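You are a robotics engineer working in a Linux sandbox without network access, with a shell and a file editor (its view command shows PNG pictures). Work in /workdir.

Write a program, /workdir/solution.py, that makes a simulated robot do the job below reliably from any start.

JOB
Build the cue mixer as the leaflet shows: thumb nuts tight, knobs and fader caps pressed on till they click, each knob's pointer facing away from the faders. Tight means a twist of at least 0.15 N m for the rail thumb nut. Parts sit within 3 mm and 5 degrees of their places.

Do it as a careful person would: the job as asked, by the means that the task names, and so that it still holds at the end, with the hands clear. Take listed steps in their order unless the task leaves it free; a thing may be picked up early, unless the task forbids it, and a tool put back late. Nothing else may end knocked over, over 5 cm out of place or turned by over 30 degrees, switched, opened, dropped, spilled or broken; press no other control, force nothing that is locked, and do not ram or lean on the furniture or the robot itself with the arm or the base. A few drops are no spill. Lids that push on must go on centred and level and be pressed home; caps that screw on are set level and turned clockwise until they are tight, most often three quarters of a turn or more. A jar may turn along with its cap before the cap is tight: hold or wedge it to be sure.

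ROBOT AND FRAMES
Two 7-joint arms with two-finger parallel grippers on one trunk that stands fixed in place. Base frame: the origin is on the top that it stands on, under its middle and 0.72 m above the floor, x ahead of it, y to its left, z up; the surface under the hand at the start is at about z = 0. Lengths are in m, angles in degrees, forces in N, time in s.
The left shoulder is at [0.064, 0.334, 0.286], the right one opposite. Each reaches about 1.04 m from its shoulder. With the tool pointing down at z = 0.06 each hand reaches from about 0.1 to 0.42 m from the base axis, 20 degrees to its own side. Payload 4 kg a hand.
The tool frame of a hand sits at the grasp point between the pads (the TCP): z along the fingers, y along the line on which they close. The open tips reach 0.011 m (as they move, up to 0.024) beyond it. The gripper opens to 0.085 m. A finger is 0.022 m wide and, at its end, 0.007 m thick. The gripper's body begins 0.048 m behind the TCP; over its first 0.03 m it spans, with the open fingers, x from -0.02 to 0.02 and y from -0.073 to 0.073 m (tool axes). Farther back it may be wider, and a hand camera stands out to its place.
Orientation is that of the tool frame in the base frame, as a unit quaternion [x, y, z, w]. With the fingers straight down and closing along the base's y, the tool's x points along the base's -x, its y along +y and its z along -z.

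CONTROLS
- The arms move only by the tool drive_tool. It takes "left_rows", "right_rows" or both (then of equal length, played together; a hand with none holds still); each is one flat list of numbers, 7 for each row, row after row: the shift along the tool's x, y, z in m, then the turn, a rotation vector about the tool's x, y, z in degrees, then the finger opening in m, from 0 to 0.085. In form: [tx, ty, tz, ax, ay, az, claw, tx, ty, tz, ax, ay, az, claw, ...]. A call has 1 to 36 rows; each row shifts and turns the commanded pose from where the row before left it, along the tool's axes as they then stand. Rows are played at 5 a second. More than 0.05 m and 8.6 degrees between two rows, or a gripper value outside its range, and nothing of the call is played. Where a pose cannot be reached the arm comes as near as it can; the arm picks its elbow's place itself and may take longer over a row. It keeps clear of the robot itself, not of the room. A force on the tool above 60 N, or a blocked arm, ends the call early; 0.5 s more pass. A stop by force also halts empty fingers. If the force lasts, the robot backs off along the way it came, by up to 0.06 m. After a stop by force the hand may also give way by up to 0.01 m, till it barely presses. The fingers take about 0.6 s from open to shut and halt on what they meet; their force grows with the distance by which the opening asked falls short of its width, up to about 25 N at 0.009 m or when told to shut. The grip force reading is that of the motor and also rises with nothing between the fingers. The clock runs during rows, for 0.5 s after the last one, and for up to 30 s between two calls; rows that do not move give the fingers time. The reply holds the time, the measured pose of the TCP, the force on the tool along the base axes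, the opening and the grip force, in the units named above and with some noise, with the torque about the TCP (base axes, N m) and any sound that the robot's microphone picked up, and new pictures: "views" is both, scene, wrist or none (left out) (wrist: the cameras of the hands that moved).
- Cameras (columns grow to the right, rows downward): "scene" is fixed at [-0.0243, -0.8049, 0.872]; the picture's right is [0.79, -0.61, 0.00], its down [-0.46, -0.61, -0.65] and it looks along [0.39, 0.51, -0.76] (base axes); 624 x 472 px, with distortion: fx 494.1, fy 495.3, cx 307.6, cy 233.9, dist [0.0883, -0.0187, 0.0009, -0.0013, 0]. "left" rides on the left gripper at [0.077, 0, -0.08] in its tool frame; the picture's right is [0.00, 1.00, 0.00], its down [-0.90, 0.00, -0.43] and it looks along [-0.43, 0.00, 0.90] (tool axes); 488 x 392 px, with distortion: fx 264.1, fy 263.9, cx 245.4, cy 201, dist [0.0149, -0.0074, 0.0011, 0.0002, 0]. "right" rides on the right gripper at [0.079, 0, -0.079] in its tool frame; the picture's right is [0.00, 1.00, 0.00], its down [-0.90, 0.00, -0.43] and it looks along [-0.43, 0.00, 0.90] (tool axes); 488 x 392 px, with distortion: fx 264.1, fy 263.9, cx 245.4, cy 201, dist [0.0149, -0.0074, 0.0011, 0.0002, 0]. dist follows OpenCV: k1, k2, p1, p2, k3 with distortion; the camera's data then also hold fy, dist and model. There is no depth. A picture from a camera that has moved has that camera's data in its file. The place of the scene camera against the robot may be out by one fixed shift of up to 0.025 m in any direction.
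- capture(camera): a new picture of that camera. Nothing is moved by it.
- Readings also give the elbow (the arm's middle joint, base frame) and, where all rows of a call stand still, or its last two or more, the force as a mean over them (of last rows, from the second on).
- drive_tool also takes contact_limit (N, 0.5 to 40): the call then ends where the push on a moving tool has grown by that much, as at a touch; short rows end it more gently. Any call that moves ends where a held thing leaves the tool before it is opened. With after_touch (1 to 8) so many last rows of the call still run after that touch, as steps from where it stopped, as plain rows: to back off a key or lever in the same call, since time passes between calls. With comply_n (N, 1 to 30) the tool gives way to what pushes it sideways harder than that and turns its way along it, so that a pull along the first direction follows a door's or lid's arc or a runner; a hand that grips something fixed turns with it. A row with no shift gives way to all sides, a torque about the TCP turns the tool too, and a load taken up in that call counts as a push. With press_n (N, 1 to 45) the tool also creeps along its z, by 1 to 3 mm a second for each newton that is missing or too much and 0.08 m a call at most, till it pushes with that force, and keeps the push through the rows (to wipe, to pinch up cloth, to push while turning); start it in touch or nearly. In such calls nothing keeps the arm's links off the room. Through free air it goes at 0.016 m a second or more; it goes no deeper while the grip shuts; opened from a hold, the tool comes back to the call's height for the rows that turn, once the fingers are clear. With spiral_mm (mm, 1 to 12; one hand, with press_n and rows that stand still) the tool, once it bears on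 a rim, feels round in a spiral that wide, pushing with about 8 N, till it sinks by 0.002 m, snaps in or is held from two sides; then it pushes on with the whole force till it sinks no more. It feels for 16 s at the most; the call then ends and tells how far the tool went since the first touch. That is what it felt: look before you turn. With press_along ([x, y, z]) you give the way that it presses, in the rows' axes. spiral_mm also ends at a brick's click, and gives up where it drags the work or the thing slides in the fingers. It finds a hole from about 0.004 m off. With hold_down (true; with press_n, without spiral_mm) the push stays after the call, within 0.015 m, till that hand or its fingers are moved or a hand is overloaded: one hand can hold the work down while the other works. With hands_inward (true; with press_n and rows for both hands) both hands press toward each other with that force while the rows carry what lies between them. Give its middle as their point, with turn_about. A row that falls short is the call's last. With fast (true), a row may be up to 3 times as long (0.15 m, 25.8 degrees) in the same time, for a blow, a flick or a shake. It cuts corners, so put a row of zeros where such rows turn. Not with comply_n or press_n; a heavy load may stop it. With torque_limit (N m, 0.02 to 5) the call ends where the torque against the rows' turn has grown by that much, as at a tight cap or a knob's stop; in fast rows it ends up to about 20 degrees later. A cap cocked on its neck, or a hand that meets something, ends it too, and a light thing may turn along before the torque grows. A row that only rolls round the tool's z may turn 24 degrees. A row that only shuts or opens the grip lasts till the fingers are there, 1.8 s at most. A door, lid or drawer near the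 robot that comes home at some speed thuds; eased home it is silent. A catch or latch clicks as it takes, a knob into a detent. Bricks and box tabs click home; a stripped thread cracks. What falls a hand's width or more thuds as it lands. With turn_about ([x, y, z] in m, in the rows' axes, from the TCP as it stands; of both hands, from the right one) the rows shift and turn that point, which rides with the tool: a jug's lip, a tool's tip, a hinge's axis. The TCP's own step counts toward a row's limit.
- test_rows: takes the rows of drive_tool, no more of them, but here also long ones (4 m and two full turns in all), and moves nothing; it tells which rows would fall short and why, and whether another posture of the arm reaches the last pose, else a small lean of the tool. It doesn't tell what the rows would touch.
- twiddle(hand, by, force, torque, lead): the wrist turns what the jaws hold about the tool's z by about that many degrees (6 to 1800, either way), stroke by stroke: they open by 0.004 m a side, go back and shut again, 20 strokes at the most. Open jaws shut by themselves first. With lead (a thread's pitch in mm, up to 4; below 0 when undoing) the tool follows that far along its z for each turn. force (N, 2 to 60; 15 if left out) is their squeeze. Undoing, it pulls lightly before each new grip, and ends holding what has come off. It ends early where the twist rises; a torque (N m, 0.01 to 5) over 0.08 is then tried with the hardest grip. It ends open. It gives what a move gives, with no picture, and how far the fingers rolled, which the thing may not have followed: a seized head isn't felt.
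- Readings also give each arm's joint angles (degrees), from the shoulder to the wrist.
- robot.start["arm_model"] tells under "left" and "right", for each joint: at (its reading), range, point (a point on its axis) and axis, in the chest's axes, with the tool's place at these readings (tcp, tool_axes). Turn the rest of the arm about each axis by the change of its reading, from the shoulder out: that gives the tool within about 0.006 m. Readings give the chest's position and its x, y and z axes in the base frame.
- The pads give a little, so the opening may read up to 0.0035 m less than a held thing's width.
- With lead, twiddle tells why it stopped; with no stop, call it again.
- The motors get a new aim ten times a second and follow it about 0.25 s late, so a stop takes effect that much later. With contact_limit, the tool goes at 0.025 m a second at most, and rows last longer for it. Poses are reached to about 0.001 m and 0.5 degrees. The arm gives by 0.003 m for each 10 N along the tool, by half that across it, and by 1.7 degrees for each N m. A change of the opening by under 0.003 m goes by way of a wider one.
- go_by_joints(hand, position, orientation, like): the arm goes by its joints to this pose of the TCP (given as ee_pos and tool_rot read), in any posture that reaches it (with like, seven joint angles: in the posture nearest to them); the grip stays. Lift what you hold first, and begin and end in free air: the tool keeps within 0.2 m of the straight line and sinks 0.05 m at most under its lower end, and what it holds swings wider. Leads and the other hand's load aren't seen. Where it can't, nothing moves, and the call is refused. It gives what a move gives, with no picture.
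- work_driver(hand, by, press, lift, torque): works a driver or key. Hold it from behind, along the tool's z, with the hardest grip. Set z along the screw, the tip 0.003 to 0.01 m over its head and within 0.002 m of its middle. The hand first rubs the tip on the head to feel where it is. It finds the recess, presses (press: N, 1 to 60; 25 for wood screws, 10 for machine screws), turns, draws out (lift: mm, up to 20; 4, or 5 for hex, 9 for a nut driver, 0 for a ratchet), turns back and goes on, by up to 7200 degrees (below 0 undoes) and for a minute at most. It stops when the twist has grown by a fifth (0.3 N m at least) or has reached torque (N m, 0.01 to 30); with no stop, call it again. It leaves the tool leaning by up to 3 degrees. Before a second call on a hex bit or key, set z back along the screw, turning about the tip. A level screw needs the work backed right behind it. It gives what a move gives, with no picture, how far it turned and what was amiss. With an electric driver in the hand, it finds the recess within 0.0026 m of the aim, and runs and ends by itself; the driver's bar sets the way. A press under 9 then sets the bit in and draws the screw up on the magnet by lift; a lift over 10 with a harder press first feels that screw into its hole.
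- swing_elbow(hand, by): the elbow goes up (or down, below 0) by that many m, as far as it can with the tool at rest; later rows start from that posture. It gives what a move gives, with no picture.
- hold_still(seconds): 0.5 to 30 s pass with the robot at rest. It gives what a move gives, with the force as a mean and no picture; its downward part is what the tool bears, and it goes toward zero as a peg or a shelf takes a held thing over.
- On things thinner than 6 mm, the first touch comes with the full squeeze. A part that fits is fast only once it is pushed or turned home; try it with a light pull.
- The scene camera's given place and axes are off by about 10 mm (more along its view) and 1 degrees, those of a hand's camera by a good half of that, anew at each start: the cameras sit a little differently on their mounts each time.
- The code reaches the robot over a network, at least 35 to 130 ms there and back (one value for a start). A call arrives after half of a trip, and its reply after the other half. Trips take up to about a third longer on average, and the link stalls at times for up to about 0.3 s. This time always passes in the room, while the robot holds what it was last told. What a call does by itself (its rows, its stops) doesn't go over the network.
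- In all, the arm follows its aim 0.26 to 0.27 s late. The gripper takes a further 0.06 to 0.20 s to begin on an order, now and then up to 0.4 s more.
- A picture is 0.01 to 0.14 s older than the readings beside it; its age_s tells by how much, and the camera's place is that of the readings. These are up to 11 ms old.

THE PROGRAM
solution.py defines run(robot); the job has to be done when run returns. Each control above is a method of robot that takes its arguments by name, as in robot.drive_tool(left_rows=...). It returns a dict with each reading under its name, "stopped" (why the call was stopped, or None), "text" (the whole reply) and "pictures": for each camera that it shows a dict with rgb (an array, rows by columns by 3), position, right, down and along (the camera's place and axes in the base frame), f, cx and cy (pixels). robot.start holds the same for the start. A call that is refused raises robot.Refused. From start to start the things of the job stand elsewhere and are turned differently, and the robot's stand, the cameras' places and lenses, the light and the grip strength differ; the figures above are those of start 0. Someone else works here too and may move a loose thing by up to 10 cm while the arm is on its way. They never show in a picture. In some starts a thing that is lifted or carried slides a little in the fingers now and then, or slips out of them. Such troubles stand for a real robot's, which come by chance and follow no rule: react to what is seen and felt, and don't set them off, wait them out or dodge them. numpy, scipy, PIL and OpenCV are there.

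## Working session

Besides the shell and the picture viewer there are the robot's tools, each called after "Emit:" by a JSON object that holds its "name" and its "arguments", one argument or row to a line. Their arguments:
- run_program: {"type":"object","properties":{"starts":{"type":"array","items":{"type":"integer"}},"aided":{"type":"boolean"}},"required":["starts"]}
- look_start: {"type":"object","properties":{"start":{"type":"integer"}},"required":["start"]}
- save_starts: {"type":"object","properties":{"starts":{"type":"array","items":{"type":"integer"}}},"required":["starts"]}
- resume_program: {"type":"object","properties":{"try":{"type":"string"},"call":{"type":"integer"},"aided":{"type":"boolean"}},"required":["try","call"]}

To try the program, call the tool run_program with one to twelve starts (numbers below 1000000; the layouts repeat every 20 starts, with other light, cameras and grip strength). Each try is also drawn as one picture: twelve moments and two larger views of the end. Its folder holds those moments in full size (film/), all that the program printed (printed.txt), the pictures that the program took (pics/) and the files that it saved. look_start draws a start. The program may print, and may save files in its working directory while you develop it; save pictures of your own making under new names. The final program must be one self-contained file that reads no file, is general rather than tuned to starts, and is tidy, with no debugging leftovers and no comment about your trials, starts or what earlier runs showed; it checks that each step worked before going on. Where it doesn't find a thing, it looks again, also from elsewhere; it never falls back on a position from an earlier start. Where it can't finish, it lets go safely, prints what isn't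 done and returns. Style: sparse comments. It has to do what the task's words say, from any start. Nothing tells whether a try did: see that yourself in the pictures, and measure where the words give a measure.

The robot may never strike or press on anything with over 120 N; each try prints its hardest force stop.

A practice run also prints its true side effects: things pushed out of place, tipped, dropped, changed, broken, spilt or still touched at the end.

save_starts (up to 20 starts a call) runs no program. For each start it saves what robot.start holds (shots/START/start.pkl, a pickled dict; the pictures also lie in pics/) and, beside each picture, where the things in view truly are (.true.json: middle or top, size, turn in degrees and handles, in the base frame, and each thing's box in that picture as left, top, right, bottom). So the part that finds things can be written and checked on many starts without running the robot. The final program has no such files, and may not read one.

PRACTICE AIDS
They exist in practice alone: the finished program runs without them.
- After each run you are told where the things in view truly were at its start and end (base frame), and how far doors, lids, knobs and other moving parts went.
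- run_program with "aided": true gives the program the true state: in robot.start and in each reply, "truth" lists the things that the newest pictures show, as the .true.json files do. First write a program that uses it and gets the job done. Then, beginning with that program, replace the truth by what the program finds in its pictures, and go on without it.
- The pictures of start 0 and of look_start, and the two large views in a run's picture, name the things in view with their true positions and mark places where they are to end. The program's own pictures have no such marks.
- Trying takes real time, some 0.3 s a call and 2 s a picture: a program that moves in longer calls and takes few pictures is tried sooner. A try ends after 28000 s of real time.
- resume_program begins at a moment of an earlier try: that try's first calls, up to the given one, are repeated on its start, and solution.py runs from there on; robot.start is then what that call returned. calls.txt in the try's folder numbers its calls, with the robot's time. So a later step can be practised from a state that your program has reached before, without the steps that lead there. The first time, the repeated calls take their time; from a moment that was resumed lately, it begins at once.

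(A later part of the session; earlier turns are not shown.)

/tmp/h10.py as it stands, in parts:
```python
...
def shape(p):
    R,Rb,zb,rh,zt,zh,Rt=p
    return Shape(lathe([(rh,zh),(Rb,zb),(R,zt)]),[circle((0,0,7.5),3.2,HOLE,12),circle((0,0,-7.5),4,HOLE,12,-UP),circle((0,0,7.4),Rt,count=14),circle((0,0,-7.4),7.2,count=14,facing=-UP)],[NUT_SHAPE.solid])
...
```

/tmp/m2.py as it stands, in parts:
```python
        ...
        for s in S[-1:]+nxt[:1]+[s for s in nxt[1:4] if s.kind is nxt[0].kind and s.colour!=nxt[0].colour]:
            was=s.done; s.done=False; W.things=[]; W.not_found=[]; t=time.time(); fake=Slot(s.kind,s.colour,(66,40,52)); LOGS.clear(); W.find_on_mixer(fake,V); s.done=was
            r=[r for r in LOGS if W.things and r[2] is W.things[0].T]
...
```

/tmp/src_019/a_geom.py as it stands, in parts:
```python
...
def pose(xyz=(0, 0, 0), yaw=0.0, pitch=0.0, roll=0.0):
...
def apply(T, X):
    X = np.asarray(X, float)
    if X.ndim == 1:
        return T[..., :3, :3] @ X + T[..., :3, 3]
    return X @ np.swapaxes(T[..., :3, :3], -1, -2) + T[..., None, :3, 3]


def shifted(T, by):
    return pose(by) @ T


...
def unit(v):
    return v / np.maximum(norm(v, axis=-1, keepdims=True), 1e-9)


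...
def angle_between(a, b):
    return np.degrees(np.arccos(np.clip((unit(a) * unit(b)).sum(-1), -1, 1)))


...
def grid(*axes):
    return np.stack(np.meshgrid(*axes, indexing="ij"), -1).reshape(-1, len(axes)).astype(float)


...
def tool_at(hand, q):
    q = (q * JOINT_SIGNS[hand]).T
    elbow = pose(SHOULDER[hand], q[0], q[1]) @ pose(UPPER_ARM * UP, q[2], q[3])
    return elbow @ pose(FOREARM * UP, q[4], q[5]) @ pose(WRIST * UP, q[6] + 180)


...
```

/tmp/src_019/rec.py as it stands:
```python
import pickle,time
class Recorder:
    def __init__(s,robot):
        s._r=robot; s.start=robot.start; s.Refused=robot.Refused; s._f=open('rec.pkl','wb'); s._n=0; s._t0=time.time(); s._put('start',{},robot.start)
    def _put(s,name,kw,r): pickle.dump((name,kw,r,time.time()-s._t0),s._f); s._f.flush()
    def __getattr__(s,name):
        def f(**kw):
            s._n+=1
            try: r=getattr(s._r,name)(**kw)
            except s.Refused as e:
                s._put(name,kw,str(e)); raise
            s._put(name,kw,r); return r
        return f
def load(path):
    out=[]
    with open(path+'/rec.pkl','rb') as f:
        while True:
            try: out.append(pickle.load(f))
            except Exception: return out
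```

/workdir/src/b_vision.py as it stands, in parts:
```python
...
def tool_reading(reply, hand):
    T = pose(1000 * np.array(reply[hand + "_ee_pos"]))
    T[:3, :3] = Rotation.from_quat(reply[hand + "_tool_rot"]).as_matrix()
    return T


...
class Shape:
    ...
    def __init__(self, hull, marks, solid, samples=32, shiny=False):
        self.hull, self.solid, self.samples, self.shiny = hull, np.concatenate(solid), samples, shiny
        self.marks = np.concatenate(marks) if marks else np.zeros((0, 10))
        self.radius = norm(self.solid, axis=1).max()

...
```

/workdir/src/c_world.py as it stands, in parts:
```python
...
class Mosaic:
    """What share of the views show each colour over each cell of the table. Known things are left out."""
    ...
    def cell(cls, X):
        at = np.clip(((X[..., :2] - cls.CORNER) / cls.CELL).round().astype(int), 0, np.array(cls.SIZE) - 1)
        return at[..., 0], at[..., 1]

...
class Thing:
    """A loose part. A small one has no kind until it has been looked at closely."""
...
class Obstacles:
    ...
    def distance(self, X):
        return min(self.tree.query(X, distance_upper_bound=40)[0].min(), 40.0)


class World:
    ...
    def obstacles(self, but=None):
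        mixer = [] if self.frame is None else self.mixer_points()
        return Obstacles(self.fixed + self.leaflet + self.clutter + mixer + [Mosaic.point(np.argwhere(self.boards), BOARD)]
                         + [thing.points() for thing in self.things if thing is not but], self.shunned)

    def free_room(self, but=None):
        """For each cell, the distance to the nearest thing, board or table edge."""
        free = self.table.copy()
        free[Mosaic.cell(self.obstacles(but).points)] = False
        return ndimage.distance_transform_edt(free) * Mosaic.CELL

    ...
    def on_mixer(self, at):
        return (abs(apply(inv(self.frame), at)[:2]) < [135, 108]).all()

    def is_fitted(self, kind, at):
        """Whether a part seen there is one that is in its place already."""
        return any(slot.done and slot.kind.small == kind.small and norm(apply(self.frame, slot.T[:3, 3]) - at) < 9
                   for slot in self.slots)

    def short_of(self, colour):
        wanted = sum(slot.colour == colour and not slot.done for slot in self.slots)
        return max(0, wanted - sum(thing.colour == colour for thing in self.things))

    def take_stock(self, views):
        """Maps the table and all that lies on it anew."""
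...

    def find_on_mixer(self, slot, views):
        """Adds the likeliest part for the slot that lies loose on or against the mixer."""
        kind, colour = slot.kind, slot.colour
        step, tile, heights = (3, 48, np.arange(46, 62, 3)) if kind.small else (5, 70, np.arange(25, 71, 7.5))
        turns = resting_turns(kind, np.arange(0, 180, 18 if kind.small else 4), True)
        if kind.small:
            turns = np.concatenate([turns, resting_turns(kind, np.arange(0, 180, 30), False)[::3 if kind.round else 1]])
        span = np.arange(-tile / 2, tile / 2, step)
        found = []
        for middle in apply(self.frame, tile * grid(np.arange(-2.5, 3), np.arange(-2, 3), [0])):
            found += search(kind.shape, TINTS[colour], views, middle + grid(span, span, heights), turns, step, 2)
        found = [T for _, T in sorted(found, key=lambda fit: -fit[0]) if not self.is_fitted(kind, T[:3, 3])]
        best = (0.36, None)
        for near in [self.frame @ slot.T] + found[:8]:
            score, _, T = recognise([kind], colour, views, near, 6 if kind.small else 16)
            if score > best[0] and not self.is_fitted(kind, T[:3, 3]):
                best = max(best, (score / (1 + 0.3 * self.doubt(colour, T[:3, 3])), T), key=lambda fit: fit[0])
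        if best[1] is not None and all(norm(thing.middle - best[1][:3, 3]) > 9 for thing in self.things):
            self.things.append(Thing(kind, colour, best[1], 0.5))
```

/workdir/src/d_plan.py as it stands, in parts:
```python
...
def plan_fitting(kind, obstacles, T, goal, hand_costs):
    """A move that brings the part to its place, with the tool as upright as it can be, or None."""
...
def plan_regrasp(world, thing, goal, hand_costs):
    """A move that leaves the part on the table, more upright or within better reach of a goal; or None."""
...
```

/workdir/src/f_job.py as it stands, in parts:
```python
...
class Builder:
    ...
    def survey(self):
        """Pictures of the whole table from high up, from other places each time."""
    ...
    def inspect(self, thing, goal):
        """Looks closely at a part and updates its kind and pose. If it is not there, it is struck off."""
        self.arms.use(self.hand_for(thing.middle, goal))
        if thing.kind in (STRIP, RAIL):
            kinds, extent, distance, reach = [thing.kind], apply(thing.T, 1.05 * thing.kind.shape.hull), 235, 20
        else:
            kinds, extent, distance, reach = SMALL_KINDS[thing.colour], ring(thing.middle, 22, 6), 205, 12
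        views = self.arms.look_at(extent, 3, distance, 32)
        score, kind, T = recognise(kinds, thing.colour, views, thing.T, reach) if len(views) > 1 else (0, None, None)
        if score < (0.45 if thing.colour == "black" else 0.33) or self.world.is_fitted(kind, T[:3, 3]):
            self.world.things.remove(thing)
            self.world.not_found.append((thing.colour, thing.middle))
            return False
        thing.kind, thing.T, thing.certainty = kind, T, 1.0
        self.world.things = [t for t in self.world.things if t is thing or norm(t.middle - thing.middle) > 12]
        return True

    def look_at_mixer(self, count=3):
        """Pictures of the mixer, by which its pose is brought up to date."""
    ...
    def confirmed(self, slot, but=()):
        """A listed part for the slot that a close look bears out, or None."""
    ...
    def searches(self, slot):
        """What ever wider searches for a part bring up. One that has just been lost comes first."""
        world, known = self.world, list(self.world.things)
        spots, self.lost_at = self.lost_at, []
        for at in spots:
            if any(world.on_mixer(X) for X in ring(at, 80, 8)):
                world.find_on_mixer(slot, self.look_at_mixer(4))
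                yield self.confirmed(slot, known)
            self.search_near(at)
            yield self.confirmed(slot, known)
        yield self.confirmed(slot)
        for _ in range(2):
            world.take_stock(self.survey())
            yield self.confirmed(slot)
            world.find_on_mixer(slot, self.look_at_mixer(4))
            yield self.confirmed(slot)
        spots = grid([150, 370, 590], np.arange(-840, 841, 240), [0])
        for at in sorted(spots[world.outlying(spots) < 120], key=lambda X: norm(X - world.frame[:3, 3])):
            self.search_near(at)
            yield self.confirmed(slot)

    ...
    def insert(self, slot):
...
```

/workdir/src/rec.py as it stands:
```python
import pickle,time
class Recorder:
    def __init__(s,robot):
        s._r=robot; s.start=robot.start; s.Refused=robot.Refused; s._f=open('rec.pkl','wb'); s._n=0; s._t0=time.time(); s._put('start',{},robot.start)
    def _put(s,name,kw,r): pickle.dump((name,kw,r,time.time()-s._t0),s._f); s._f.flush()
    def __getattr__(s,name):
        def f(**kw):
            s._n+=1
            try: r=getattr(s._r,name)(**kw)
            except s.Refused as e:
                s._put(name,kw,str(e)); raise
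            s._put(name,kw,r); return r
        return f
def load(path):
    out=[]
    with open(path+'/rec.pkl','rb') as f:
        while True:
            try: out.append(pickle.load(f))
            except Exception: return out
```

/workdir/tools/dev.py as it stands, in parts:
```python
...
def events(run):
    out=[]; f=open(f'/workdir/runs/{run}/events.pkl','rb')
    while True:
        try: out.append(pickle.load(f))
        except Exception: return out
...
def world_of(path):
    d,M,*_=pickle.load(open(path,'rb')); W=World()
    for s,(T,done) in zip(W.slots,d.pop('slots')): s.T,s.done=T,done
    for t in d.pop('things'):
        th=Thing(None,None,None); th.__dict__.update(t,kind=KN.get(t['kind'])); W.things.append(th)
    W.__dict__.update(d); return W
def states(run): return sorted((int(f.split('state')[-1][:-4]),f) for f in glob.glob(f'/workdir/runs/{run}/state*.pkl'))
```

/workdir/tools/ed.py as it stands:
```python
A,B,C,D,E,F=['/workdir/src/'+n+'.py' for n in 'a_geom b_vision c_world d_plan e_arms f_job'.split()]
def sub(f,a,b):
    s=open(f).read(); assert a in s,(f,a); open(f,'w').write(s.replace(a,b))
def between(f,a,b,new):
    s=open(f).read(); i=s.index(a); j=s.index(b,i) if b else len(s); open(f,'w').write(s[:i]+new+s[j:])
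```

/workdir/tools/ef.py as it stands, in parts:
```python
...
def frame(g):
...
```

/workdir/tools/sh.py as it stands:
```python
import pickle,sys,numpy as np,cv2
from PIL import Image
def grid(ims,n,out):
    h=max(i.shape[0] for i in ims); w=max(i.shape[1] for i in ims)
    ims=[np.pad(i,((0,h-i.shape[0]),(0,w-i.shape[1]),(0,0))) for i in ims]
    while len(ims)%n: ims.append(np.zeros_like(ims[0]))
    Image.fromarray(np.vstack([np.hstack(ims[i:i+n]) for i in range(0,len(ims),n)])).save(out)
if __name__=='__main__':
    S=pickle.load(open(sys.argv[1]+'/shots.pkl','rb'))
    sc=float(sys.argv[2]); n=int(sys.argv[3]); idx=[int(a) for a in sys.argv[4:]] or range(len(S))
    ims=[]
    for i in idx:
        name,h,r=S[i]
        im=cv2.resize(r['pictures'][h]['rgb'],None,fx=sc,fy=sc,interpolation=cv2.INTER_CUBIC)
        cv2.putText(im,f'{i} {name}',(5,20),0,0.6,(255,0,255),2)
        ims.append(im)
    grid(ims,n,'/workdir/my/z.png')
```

View /workdir/my/z.png

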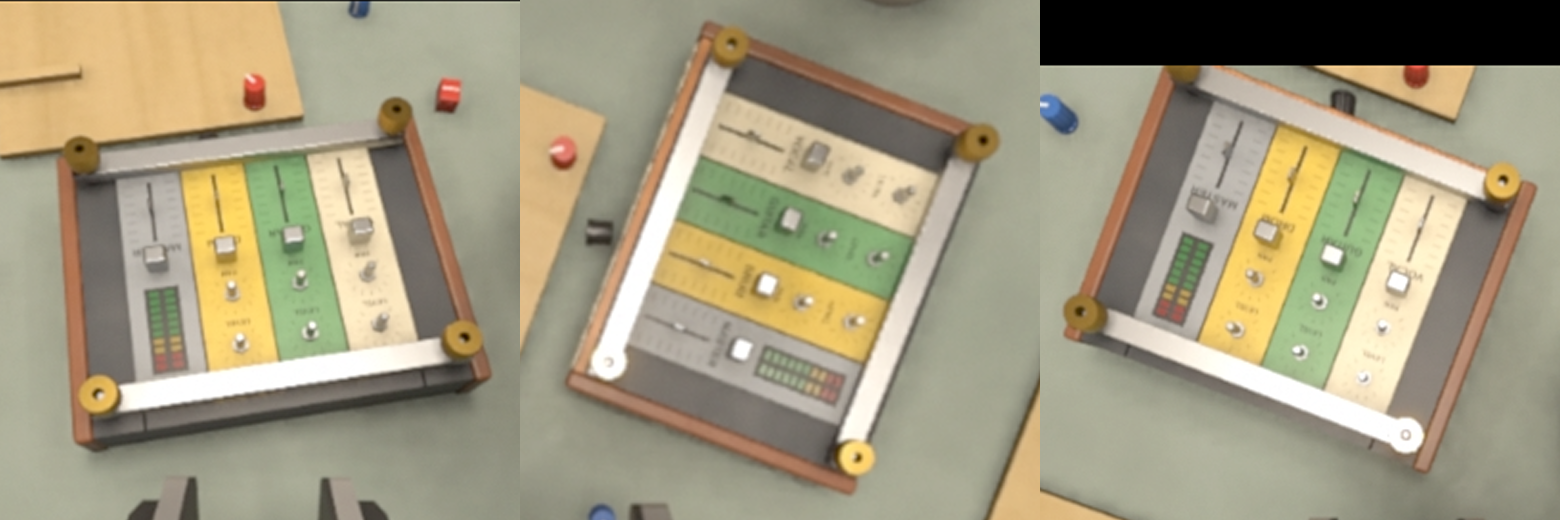

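```bash
cd /workdir && cat > /tmp/e.py <<'EOF'
exec(open('tools/ed.py').read())
between(C,'    def is_fitted','    def short_of','''    def rules_out(self, kind, T):
        """Whether what looks like a loose part there is one that is fitted already, or a feature of the mixer."""
        T = inv(self.frame) @ T
        if any(slot.done and slot.kind.small == kind.small and norm((slot.T - T)[:3, 3]) < 9 for slot in self.slots):
            return True
        X = abs(apply(T, kind.shape.solid))
        sunk = (X < [125, 98, 35.5]).all(1).any() or (X < [86, 88, 38]).all(1).any()
        on_handle = norm(grid(BAYS, [0], [34]) + STRIP.hold - T[:3, 3], axis=1).min() < 11
        return kind is not STRIP and (sunk or on_handle)

''')
sub(C,'def find_on_mixer(self, slot, views):','def find_on_mixer(self, slot, views, least):')
sub(C,'''if not self.is_fitted(kind, T[:3, 3])]
        best = (0.36, None)''','''if not self.rules_out(kind, shifted(T, 4 * UP))]
        best = (least, None)''')
sub(C,'not self.is_fitted(kind, T[:3, 3]):','not self.rules_out(kind, T):')
sub(F,'self.world.is_fitted(kind, T[:3, 3])','self.world.rules_out(kind, T)')
sub(F,'''                world.find_on_mixer(slot, self.look_at_mixer(4))
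                yield self.confirmed(slot, known)''','''                world.find_on_mixer(slot, self.look_at_mixer(4), 0.58)
                yield self.confirmed(slot, known)''')
sub(F,'''        for _ in range(2):
            world.take_stock(self.survey())
            yield self.confirmed(slot)
            world.find_on_mixer(slot, self.look_at_mixer(4))''','''        for least in (0.48, 0.36):
            world.take_stock(self.survey())
            yield self.confirmed(slot)
            world.find_on_mixer(slot, self.look_at_mixer(4), least)''')
EOF
python3 /tmp/e.py; sed -i 's/find_on_mixer(fake,V)/find_on_mixer(fake,V,.36)/' /tmp/m2.py
cat > /tmp/p1.py <<'EOF'
import sys; sys.path.insert(0,'/workdir/tools')
from dev import *
from collections import Counter
rng=np.random.default_rng(int(sys.argv[1])); res=Counter(); N=int(sys.argv[2])
def chain(W,th,slot):
    goal=W.frame@slot.T; hc=dict(left=0,right=0); out=[]
    for i in range(6):
        if angle_between(th.T[:3,2],UP)<10 and plan_fitting(th.kind,W.obstacles(th),th.T,goal,hc): return out,True
        mv=plan_regrasp(W,th,goal,hc)
        if not mv: return out,False
        out.append((mv.hand[0],int(180-angle_between((th.T@mv.grip)[:3,2],UP)),int(180-angle_between((mv.target@mv.grip)[:3,2],UP)),mv.target[:2,3].round().tolist(),int(angle_between(mv.target[:3,2],UP)))); th.T=mv.target
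    return out,False
for n in range(N):
    run='019_start4%d'%rng.integers(1,4); kind=[NUT,KNOB,KNOB,CAP][rng.integers(4)]
    for _,f in states(run):
        W=world_of(f); slot=[s for s in W.slots if not s.done][0]
        if slot.kind is kind: break
    room=W.free_room(); 
    while True:
        a=W.things[rng.integers(len(W.things))].middle; u=rng.random(); at=(u*a+(1-u)*W.frame[:3,3]+rng.normal(0,60,3))*[1,1,0]
        onb=W.boards[Mosaic.cell(at)]
        tl=[0,90,90,180][rng.integers(4)]; 
        if kind is NUT and tl==90 and rng.random()<.6: tl=180
        T=pose(at,rng.uniform(0,360),tl)@pose(yaw=rng.uniform(0,360) if kind.round else 90*rng.integers(4))
        T=shifted(T,(BOARD*onb-apply(T,kind.shape.solid)[:,2].min())*UP)
        if W.table[Mosaic.cell(at)] and not W.on_mixer(at) and W.obstacles().distance(apply(T,kind.shape.solid))>3.5 and (onb or room[Mosaic.cell(at)]>9) and at[0]<730: break
    th=Thing(kind,slot.colour,T); W.things.append(th); t=time.time(); out,ok=chain(W,th,slot)
    res[kind.name,tl,ok,len(out)]+=1
    if not ok or len(out)>tl/90+1: print(run[-2:],kind.name,tl,at[:2].round(),'room',room[Mosaic.cell(at)].round(),W.obstacles(th).distance(T[None,:3,3]).__round__(),ok,out,'%.0fs'%(time.time()-t),flush=True)
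print(sorted(res.items()))
EOF
(python3 /tmp/m2.py 019_start41 019_start44 019_start42 019_start43 > /tmp/o1 2>&1 &  time timeout 500 python3 /tmp/p1.py 1 80 > /tmp/o2 2>&1; wait; cat /tmp/o1 /tmp/o2)
```

```text
41 | gre-trip+:0.72@[67  1 35] foot 13 | ste-rail-:none
41 | ste-rail+:0.74@[ -1 -82  46] foot 41 | bra- nut-:none
41 | bra- nut+:0.73@[104 -82  58] foot 50 | red-knob-:none | blu-knob-:none | bla-knob-:0.48@[-96 -64  49] foot 40
41 | bla-knob+:0.83@[22 23 53] foot 44 | red- cap-:none | blu- cap-:none | bla- cap-:0.53@[66 65 50] foot 41 | ora- cap-:none
41 | ora- cap+:0.91@[ 67 -46  49] foot 42
44 | gre-trip+:0.76@[66  0 33] foot 10 | ste-rail-:none
44 | ste-rail+:0.78@[ -1 -82  45] foot 40 | bra- nut-:0.57@[11 64 51] foot 40
42 | gre-trip+:0.73@[66  0 35] foot 12 | ste-rail-:none
42 | ste-rail+:0.87@[  1 -82  46] foot 40 | bra- nut-:none
42 | bra- nut+:0.49@[107 -91  48] foot 41 | red-knob-:none | blu-knob-:none | bla-knob-:0.43@[-97 -65  48] foot 39
42 | blu-knob+:0.83@[-22  21  52] foot 43 | bla-knob-:none
42 | ora- cap+:0.89@[ 67 -47  48] foot 41 | bla-knob-:0.49@[ 60 -66  51] foot 42
43 | gre-trip+:0.70@[67  0 34] foot 12 | ste-rail-:none
43 | ste-rail+:0.83@[  1 -82  45] foot 41 | bra- nut-:none
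43 | bra- nut+:0.70@[104 -82  57] foot 49 | red-knob-:none | blu-knob-:none | bla-knob-:0.50@[-97  64  48] foot 39
43 | bla-knob+:0.94@[22 22 52] foot 43 | red- cap-:none | blu- cap-:none | bla- cap-:0.49@[-99  66  45] foot 37 | ora- cap-:none
43 | ora- cap+:0.92@[ 67 -47  48] foot 41
Traceback (most recent call last):
  File "/tmp/p1.py", line 27, in <module>
    th=Thing(kind,slot.colour,T); W.things.append(th); t=time.time(); out,ok=chain(W,th,slot)
                                                                             ~~~~~^^^^^^^^^^^
  File "/tmp/p1.py", line 9, in chain
    mv=plan_regrasp(W,th,goal,hc)
  File "/workdir/src/d_plan.py", line 176, in plan_regrasp
    for rest in rests + [up] * kind.small if len(spots) else ():
                        ~~~~~^~~~~~~~~~~~
TypeError: can't multiply sequence by non-int of type 'numpy.bool'
real	0m0.496s
user	0m0.459s
sys	0m0.032s
```

```bash
cd /workdir && sed -i 's/self.radius = norm(self.solid, axis=1).max()/self.radius = float(norm(self.solid, axis=1).max())/' src/b_vision.py; (timeout 500 python3 /tmp/p1.py 2 100 > /tmp/o1 2>&1 &  time timeout 500 python3 /tmp/p1.py 1 100 > /tmp/o2 2>&1; wait; cat /tmp/o1 /tmp/o2 | cut -c1-900)
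```

```text
41 knob 90 [ 509. -323.] room 0.0 27 False [('r', 0, 0, [476.0, -92.0], 90), ('r', 0, 0, [404.0, -44.0], 90), ('r', 0, 0, [476.0, -92.0], 90), ('r', 0, 0, [404.0, -44.0], 90), ('r', 0, 0, [476.0, -92.0], 90), ('l', 17, 72, [452.0, 4.0], 0)] 14s
42 thumb nut 180 [ 253. -659.] room 0.0 17 True [('r', 19, 19, [260.0, -164.0], 180), ('l', 54, 36, [284.0, -164.0], 90), ('l', 0, 0, [212.0, -92.0], 90), ('l', 23, 65, [164.0, -164.0], 0)] 5s
41 knob 180 [ 466. -387.] room 0.0 26 False [('r', 30, 60, [476.0, -92.0], 90), ('r', 0, 0, [404.0, -44.0], 90), ('r', 0, 0, [476.0, -92.0], 90), ('r', 0, 0, [404.0, -44.0], 90), ('r', 0, 0, [476.0, -92.0], 90), ('r', 0, 0, [404.0, -44.0], 90)] 13s
41 fader cap 180 [ 519. -271.] room 17.0 40 False [('r', 0, 0, [548.0, -164.0], 180), ('l', 24, 65, [476.0, -92.0], 90), ('r', 0, 0, [404.0, -44.0], 90), ('r', 0, 0, [476.0, -92.0], 90), ('r', 0, 0, [404.0, -44.0], 90), ('r', 0, 0, [476.0, -92.0], 90)] 10s
42 thumb nut 180 [ 152. -567.] room 23.0 23 True [('r', 20, 19, [260.0, -164.0], 180), ('l', 24, 65, [236.0, -164.0], 90), ('l', 0, 0, [284.0, -164.0], 90), ('l', 0, 0, [212.0, -92.0], 90), ('l', 23, 65, [164.0, -164.0], 0)] 5s
43 thumb nut 180 [490.  62.] room 40.0 40 False [('l', 48, 42, [404.0, 100.0], 89), ('r', 0, 0, [332.0, 124.0], 90), ('r', 6, 6, [212.0, 148.0], 89), ('r', 0, 0, [164.0, 148.0], 90), ('r', 0, 0, [212.0, 148.0], 90), ('r', 0, 0, [164.0, 148.0], 90)] 16s
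41 fader cap 90 [ 410. -397.] room 26.0 24 False [('r', 0, 0, [380.0, -428.0], 89), ('r', 0, 0, [380.0, -428.0], 90), ('r', 0, 0, [380.0, -428.0], 90), ('r', 0, 0, [380.0, -428.0], 90), ('r', 0, 0, [380.0, -428.0], 90), ('r', 0, 0, [380.0, -428.0], 90)] 2s
43 knob 90 [366. -80.] room 32.0 32 False [('r', 0, 0, [404.0, -116.0], 90), ('l', 0, 0, [404.0, -116.0], 90), ('l', 0, 0, [404.0, -116.0], 90), ('l', 0, 0, [404.0, -116.0], 90), ('l', 0, 0, [404.0, -116.0], 90), ('l', 0, 0, [404.0, -116.0], 89)] 17s
41 thumb nut 180 [ 373. -472.] room 72.0 40 False [('r', 71, 23, [380.0, -428.0], 90), ('r', 0, 0, [380.0, -428.0], 90), ('r', 0, 0, [380.0, -428.0], 90), ('r', 0, 0, [380.0, -428.0], 90), ('r', 0, 0, [380.0, -428.0], 90), ('r', 24, 65, [404.0, -20.0], 0)] 15s
41 fader cap 180 [ 518. -506.] room 43.0 40 False [('r', 54, 36, [428.0, -452.0], 90), ('r', 0, 0, [380.0, -428.0], 90), ('r', 0, 0, [380.0, -428.0], 90), ('r', 0, 0, [380.0, -428.0], 90), ('r', 0, 0, [380.0, -428.0], 90), ('r', 0, 0, [380.0, -428.0], 90)] 15s
41 knob 90 [ 508. -361.] room 0.0 24 False [('r', 0, 0, [380.0, -428.0], 90), ('r', 0, 0, [380.0, -428.0], 89), ('r', 0, 0, [380.0, -428.0], 89), ('r', 0, 0, [380.0, -428.0], 90), ('r', 0, 0, [380.0, -428.0], 90), ('r', 0, 0, [380.0, -428.0], 90)] 18s
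41 knob 180 [ 518. -361.] room 0.0 22 False [('l', 48, 42, [476.0, -92.0], 90), ('r', 0, 0, [404.0, -44.0], 90), ('r', 0, 0, [476.0, -92.0], 89), ('r', 0, 0, [404.0, -44.0], 90), ('r', 0, 0, [476.0, -92.0], 90), ('l', 17, 72, [476.0, -116.0], 0)] 21s
41 knob 90 [-42. 303.] room 30.0 40 False [] 1s
43 knob 90 [ 248. -141.] room 12.0 16 False [('l', 23, 23, [404.0, -116.0], 90), ('l', 0, 0, [404.0, -116.0], 90), ('l', 0, 0, [404.0, -116.0], 90), ('l', 0, 0, [404.0, -116.0], 90), ('l', 0, 0, [404.0, -116.0], 90), ('l', 0, 0, [404.0, -116.0], 90)] 19s
[(('fader cap', 0, True, 0), 6), (('fader cap', 0, True, 1), 1), (('fader cap', 90, False, 6), 1), (('fader cap', 90, True, 1), 6), (('fader cap', 90, True, 2), 6), (('fader cap', 180, False, 6), 2), (('fader cap', 180, True, 2), 7), (('knob', 0, True, 0), 9), (('knob', 90, False, 0), 1), (('knob', 90, False, 6), 4), (('knob', 90, True, 1), 12), (('knob', 90, True, 2), 6), (('knob', 180, False, 6), 2), (('knob', 180, True, 2), 5), (('knob', 180, True, 3), 2), (('thumb nut', 0, True, 0), 6), (('thumb nut', 90, True, 1), 7), (('thumb nut', 180, False, 6), 2), (('thumb nut', 180, True, 2), 10), (('thumb nut', 180, True, 3), 3), (('thumb nut', 180, True, 4), 1), (('thumb nut', 180, True, 5), 1)]
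42 knob 180 [ 195. -531.] room 46.0 40 True [('r', 30, 61, [452.0, -188.0], 90), ('l', 0, 0, [308.0, -164.0], 90), ('l', 0, 0, [236.0, -164.0], 90), ('l', 17, 72, [164.0, -188.0], 0)] 6s
42 knob 90 [ 214. -655.] room 36.0 40 False [('r', 11, 12, [308.0, -164.0], 90), ('l', 0, 0, [308.0, -164.0], 90), ('l', 0, 0, [308.0, -164.0], 90), ('l', 0, 0, [308.0, -164.0], 90), ('l', 0, 0, [308.0, -164.0], 90), ('l', 0, 0, [308.0, -164.0], 90)] 14s
43 thumb nut 180 [389. -85.] room 52.0 40 False [('l', 24, 66, [404.0, 100.0], 90), ('r', 0, 0, [308.0, 124.0], 90), ('r', 6, 6, [212.0, 148.0], 90), ('r', 6, 6, [140.0, 148.0], 90), ('r', 0, 0, [212.0, 148.0], 90), ('r', 5, 6, [140.0, 148.0], 90)] 17s
42 fader cap 90 [ 456. -410.] room 20.0 20 True [('r', 19, 19, [500.0, -332.0], 89), ('r', 0, 0, [500.0, -260.0], 90), ('r', 0, 0, [476.0, -188.0], 90), ('l', 23, 65, [308.0, -164.0], 0)] 7s
42 knob 90 [ 477. -465.] room 16.0 40 True [('r', 18, 18, [380.0, -188.0], 90), ('l', 0, 0, [284.0, -164.0], 90), ('l', 17, 71, [116.0, -164.0], 0)] 4s
41 knob 90 [ -1. 260.] room 22.0 40 False [] 0s
42 thumb nut 90 [  87. -424.] room 27.0 40 True [('r', 29, 30, [284.0, -164.0], 89), ('l', 0, 0, [212.0, -92.0], 90), ('l', 17, 72, [116.0, -116.0], 0)] 3s
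42 knob 90 [ 455. -362.] room 20.0 18 False [('r', 30, 30, [308.0, -164.0], 90), ('l', 0, 0, [284.0, -164.0], 90), ('l', 0, 0, [308.0, -164.0], 90), ('l', 0, 0, [284.0, -164.0], 89), ('l', 5, 6, [212.0, -92.0], 90), ('l', 17, 72, [140.0, -212.0], 0)] 10s
41 fader cap 90 [-46. 224.] room 79.0 40 True [('r', 19, 20, [140.0, -116.0], 90), ('l', 6, 6, [140.0, -140.0], 90), ('l', 18, 72, [500.0, -116.0], 0)] 4s
41 knob 180 [ 539. -414.] room 0.0 14 False [('r', 36, 54, [476.0, -92.0], 90), ('r', 0, 0, [404.0, -44.0], 90), ('r', 0, 0, [476.0, -92.0], 89), ('r', 0, 0, [404.0, -44.0], 90), ('r', 0, 0, [476.0, -92.0], 90), ('r', 0, 0, [404.0, -44.0], 90)] 13s
41 fader cap 180 [315. 186.] room 58.0 40 False [('l', 17, 71, [476.0, -92.0], 90), ('r', 0, 0, [404.0, -44.0], 90), ('r', 0, 0, [476.0, -92.0], 90), ('r', 0, 0, [404.0, -44.0], 90), ('r', 0, 0, [476.0, -92.0], 90), ('r', 0, 0, [404.0, -44.0], 90)] 13s
41 thumb nut 90 [ 244. -113.] room 17.0 16 False [('l', 0, 0, [380.0, -20.0], 89), ('r', 0, 0, [452.0, -68.0], 90), ('r', 0, 0, [380.0, -20.0], 90), ('r', 0, 0, [452.0, -68.0], 90), ('r', 0, 0, [380.0, -20.0], 90), ('r', 0, 0, [452.0, -68.0], 90)] 17s
[(('fader cap', 0, True, 0), 7), (('fader cap', 90, True, 1), 9), (('fader cap', 90, True, 2), 1), (('fader cap', 90, True, 3), 1), (('fader cap', 90, True, 4), 1), (('fader cap', 180, False, 6), 1), (('fader cap', 180, True, 2), 6), (('fader cap', 180, True, 3), 2), (('knob', 0, True, 0), 14), (('knob', 0, True, 1), 1), (('knob', 90, False, 0), 1), (('knob', 90, False, 6), 2), (('knob', 90, True, 1), 12), (('knob', 90, True, 2), 4), (('knob', 90, True, 3), 1), (('knob', 180, False, 6), 1), (('knob', 180, True, 2), 11), (('knob', 180, True, 3), 2), (('knob', 180, True, 4), 1), (('thumb nut', 0, True, 0), 5), (('thumb nut', 90, False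, 6), 1), (('thumb nut', 90, True, 1), 3), (('thumb nut', 90, True, 3), 1), (('thumb nut', 180, False, 6), 1), (('thumb nut', 180, True, 2), 7), (('thumb nut', 180, True, 3), 4)]
real	3m43.276s
user	3m41.027s
sys	0m0.348s
```

```bash
cd /workdir && cat > /tmp/p2.py <<'EOF'
import sys; sys.path.insert(0,'/workdir/tools')
from dev import *
import re
for run in ['017_start41','017_start42','017_start43','017_start44','019_start41','019_start42','019_start43','019_start44']:
    try: E=events(run)
    except Exception: continue
    L=[(int(re.match(r'\[(\d+)\]',l)[1]),l.split('] ',1)[1].strip()) for l in open(f'runs/{run}/log.txt') if l.startswith('[')]
    last=None
    for e in E:
        if e['tag']!='pick': continue
        t0,t1=angle_between(e['T'][:3,2],UP),angle_between(e['target'][:3,2],UP)
        if abs(t0-t1)<30: continue
        sl=lambda T:int(np.sign(T[2,0])*(180-angle_between(T[:3,2],UP)))
        nxt=[l[:46] for n,l in L if n>e['n'] and not l.startswith('set_down')][:2]
        print(run[2]+run[-2:],e['n'],e['kind'][-4:],int(t0),int(t1),e['hand'][0],sl(e['T']@e['grip']),sl(e['target']@e['grip']),e['target'][:2,3].round(),nxt[0])
EOF
python3 /tmp/p2.py
```

```text
941 240  nut 52 0 r -34 17 [ 404. -428.] inspect brass True thumb nut [ 404. -428.    8
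942 862 knob 89 0 r -17 71 [ 620. -428.] inspect black True knob [ 620. -428.    9.] 18
942 879 knob 180 90 r -17 72 [ 620. -404.] inspect black True knob [ 620. -404.    9.] 90
942 1491 knob 90 0 r -23 72 [ 596. -428.] ! pick Slipped the knob slipped out
942 2001  cap 90 0 r -18 72 [ 668. -404.] ! set_down Setback go_by_joints was refused: i
943 208  nut 45 0 r -33 11 [ 428. -500.] inspect brass True thumb nut [ 427. -500.    8
943 380  nut 45 0 r -33 11 [ 428. -500.] inspect brass True thumb nut [ 429. -501.    8
943 648  cap 90 0 l -18 72 [ 428. -116.] ! set_down Setback go_by_joints was refused: i
943 668  cap 89 0 l -17 72 [ 428. -116.] ! set_down Setback go_by_joints was refused: i
943 689  cap 89 0 l -17 72 [ 428. -116.] inspect black True fader cap [ 428. -115.    7
944 260  nut 35 0 r 5 -30 [140. 196.] inspect brass False thumb nut [139. 197.  15.]
944 570  nut 31 0 r 13 -18 [164. 172.] inspect brass True thumb nut [158. 174.  10.] 
944 589  nut 30 0 r 0 30 [164. 172.] inspect brass True thumb nut [161. 173.  10.] 
944 606  nut 32 0 r -14 17 [164. 172.] inspect brass True thumb nut [161. 171.   8.] 
944 614  nut 36 0 r -18 17 [164. 172.] inspect brass False thumb nut [164. 172.  14.]
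944 695  nut 30 0 r 6 -24 [164. 148.] inspect brass False thumb nut [165. 147.  13.]
944 741  nut 90 0 r -18 72 [ 476. -236.] ! set_down Setback go_by_joints was refused: i
944 808  nut 90 0 r -28 65 [500. 172.] inspect brass True thumb nut [500. 171.   8.] 
944 882  nut 32 0 r -20 12 [164. 148.] inspect brass True thumb nut [165. 152.   8.] 
944 900  nut 34 0 r -4 30 [164. 148.] inspect brass True thumb nut [158. 147.   9.] 
944 917  nut 36 0 r -6 30 [164. 148.] inspect brass True thumb nut [159. 150.   9.] 
944 933  nut 34 0 r -16 17 [164. 172.] inspect brass True thumb nut [165. 180.   8.] 
944 951  nut 34 0 r -4 30 [164. 172.] inspect brass True thumb nut [164. 176.   7.] 
944 970  nut 36 0 r -18 17 [164. 172.] inspect brass True thumb nut [166. 178.   8.] 
944 988  nut 32 0 r -14 18 [164. 172.] inspect brass True thumb nut [164. 176.   8.] 
944 1024  nut 33 0 r -3 30 [164. 172.] inspect brass True thumb nut [159. 174.   8.] 
944 1041  nut 34 0 r -16 17 [164. 172.] inspect brass False thumb nut [164. 172.  13.]
```

```bash
cd /workdir && cat > /tmp/p3.py <<'EOF'
import sys; sys.path.insert(0,'/workdir/tools')
from dev import *
msgs={}
for run in ['019_start41','019_start42','019_start43','019_start44']:
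    R=rec.load('runs/'+run); prev=R[0][2]; nref=0; n=0
    for i,(nm,kw,r,t) in enumerate(R):
        if nm=='go_by_joints':
            n+=1
            h=kw['hand']; T=pose(np.array(kw['position'])*1000); T[:3,:3]=Rotation.from_quat(kw['orientation']).as_matrix(); A=tool_reading(prev,h); lean=180-angle_between(T[:3,2],UP)
            q0=np.array(prev[h+'_joint angles']); q1=np.array(kw['like']); P=tool_at(h,np.linspace(q0,q1,20))[:,:3,3]
            d=unit(P[-1]-P[0]); off=norm((P-P[0])-((P-P[0])@d).clip(0,norm(P[-1]-P[0]))[:,None]*d,axis=1).max(); sink=min(P[0,2],P[-1,2])-P[:,2].min()
            if isinstance(r,str): nref+=1; msgs.setdefault(r,len(msgs))
            if (isinstance(r,str) and nref<9) or lean>55: print(run[-2:],i,h[0],'REF%d'%msgs[r] if isinstance(r,str) else 'ok  ',A[:3,3].round(),T[:3,3].round(),'lean',lean.round(),q0.round().astype(int),q1.round().astype(int),'off',off.round(),'sink',sink.round())
        if not isinstance(r,str): prev=r
    print(run,nref,n)
print(msgs)
EOF
python3 /tmp/p3.py | sed 's/  */ /g;s/\. / /g'
```

```text
019_start41 0 227
42 869 r ok [ 486 -442 83.] [ 621 -409 98.] lean 72.0 [ -1 52 -1 80 22 78 -94] [ 21 71 0 67 62 91 -142] off 22.0 sink 3.0
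42 888 r ok [ 609 -432 137.] [ 620 -385 128.] lean 72.0 [ -15 34 2 96 -20 36 -131] [ 23 68 0 68 61 93 -140] off 103.0 sink 70.0
42 889 r ok [ 620 -384 128.] [ 620 -385 98.] lean 72.0 [ 23 68 1 67 60 92 -139] [ 23 71 0 67 61 92 -142] off 0.0 sink 0.0
42 2007 r REF0 [ 494 -417 112.] [ 638 -437 86.] lean 38.0 [ -1 28 0 115 31 31 95] [-18 39 0 114 61 -16 31] off 16.0 sink 0.0
019_start42 1 689
43 655 l REF0 [ 407 -211 105.] [428 -96 98.] lean 72.0 [ 54 41 0 101 -61 9 144] [ 20 58 0 116 72 -70 -6] off 174.0 sink 23.0
43 676 l REF0 [ 406 -211 106.] [428 -96 98.] lean 72.0 [ 54 40 1 101 -61 10 143] [ 20 58 0 116 72 -70 -6] off 173.0 sink 22.0
43 697 l ok [ 406 -210 106.] [428 -96 98.] lean 72.0 [ 54 40 0 101 -60 9 142] [ 20 58 0 116 72 -70 -6] off 172.0 sink 21.0
019_start43 2 221
44 748 r REF0 [ 396 -226 195.] [ 466 -252 98.] lean 72.0 [ 24 2 4 134 8 22 54] [-34 59 0 133 87 -72 13] off 78.0 sink 32.0
44 816 r ok [396 186 139.] [487 153 100.] lean 66.0 [58 38 1 88 1 35 21] [ 44 53 0 122 12 -61 -1] off 39.0 sink 23.0
019_start44 1 356
{'it found no way there; nothing moved': 0}
```

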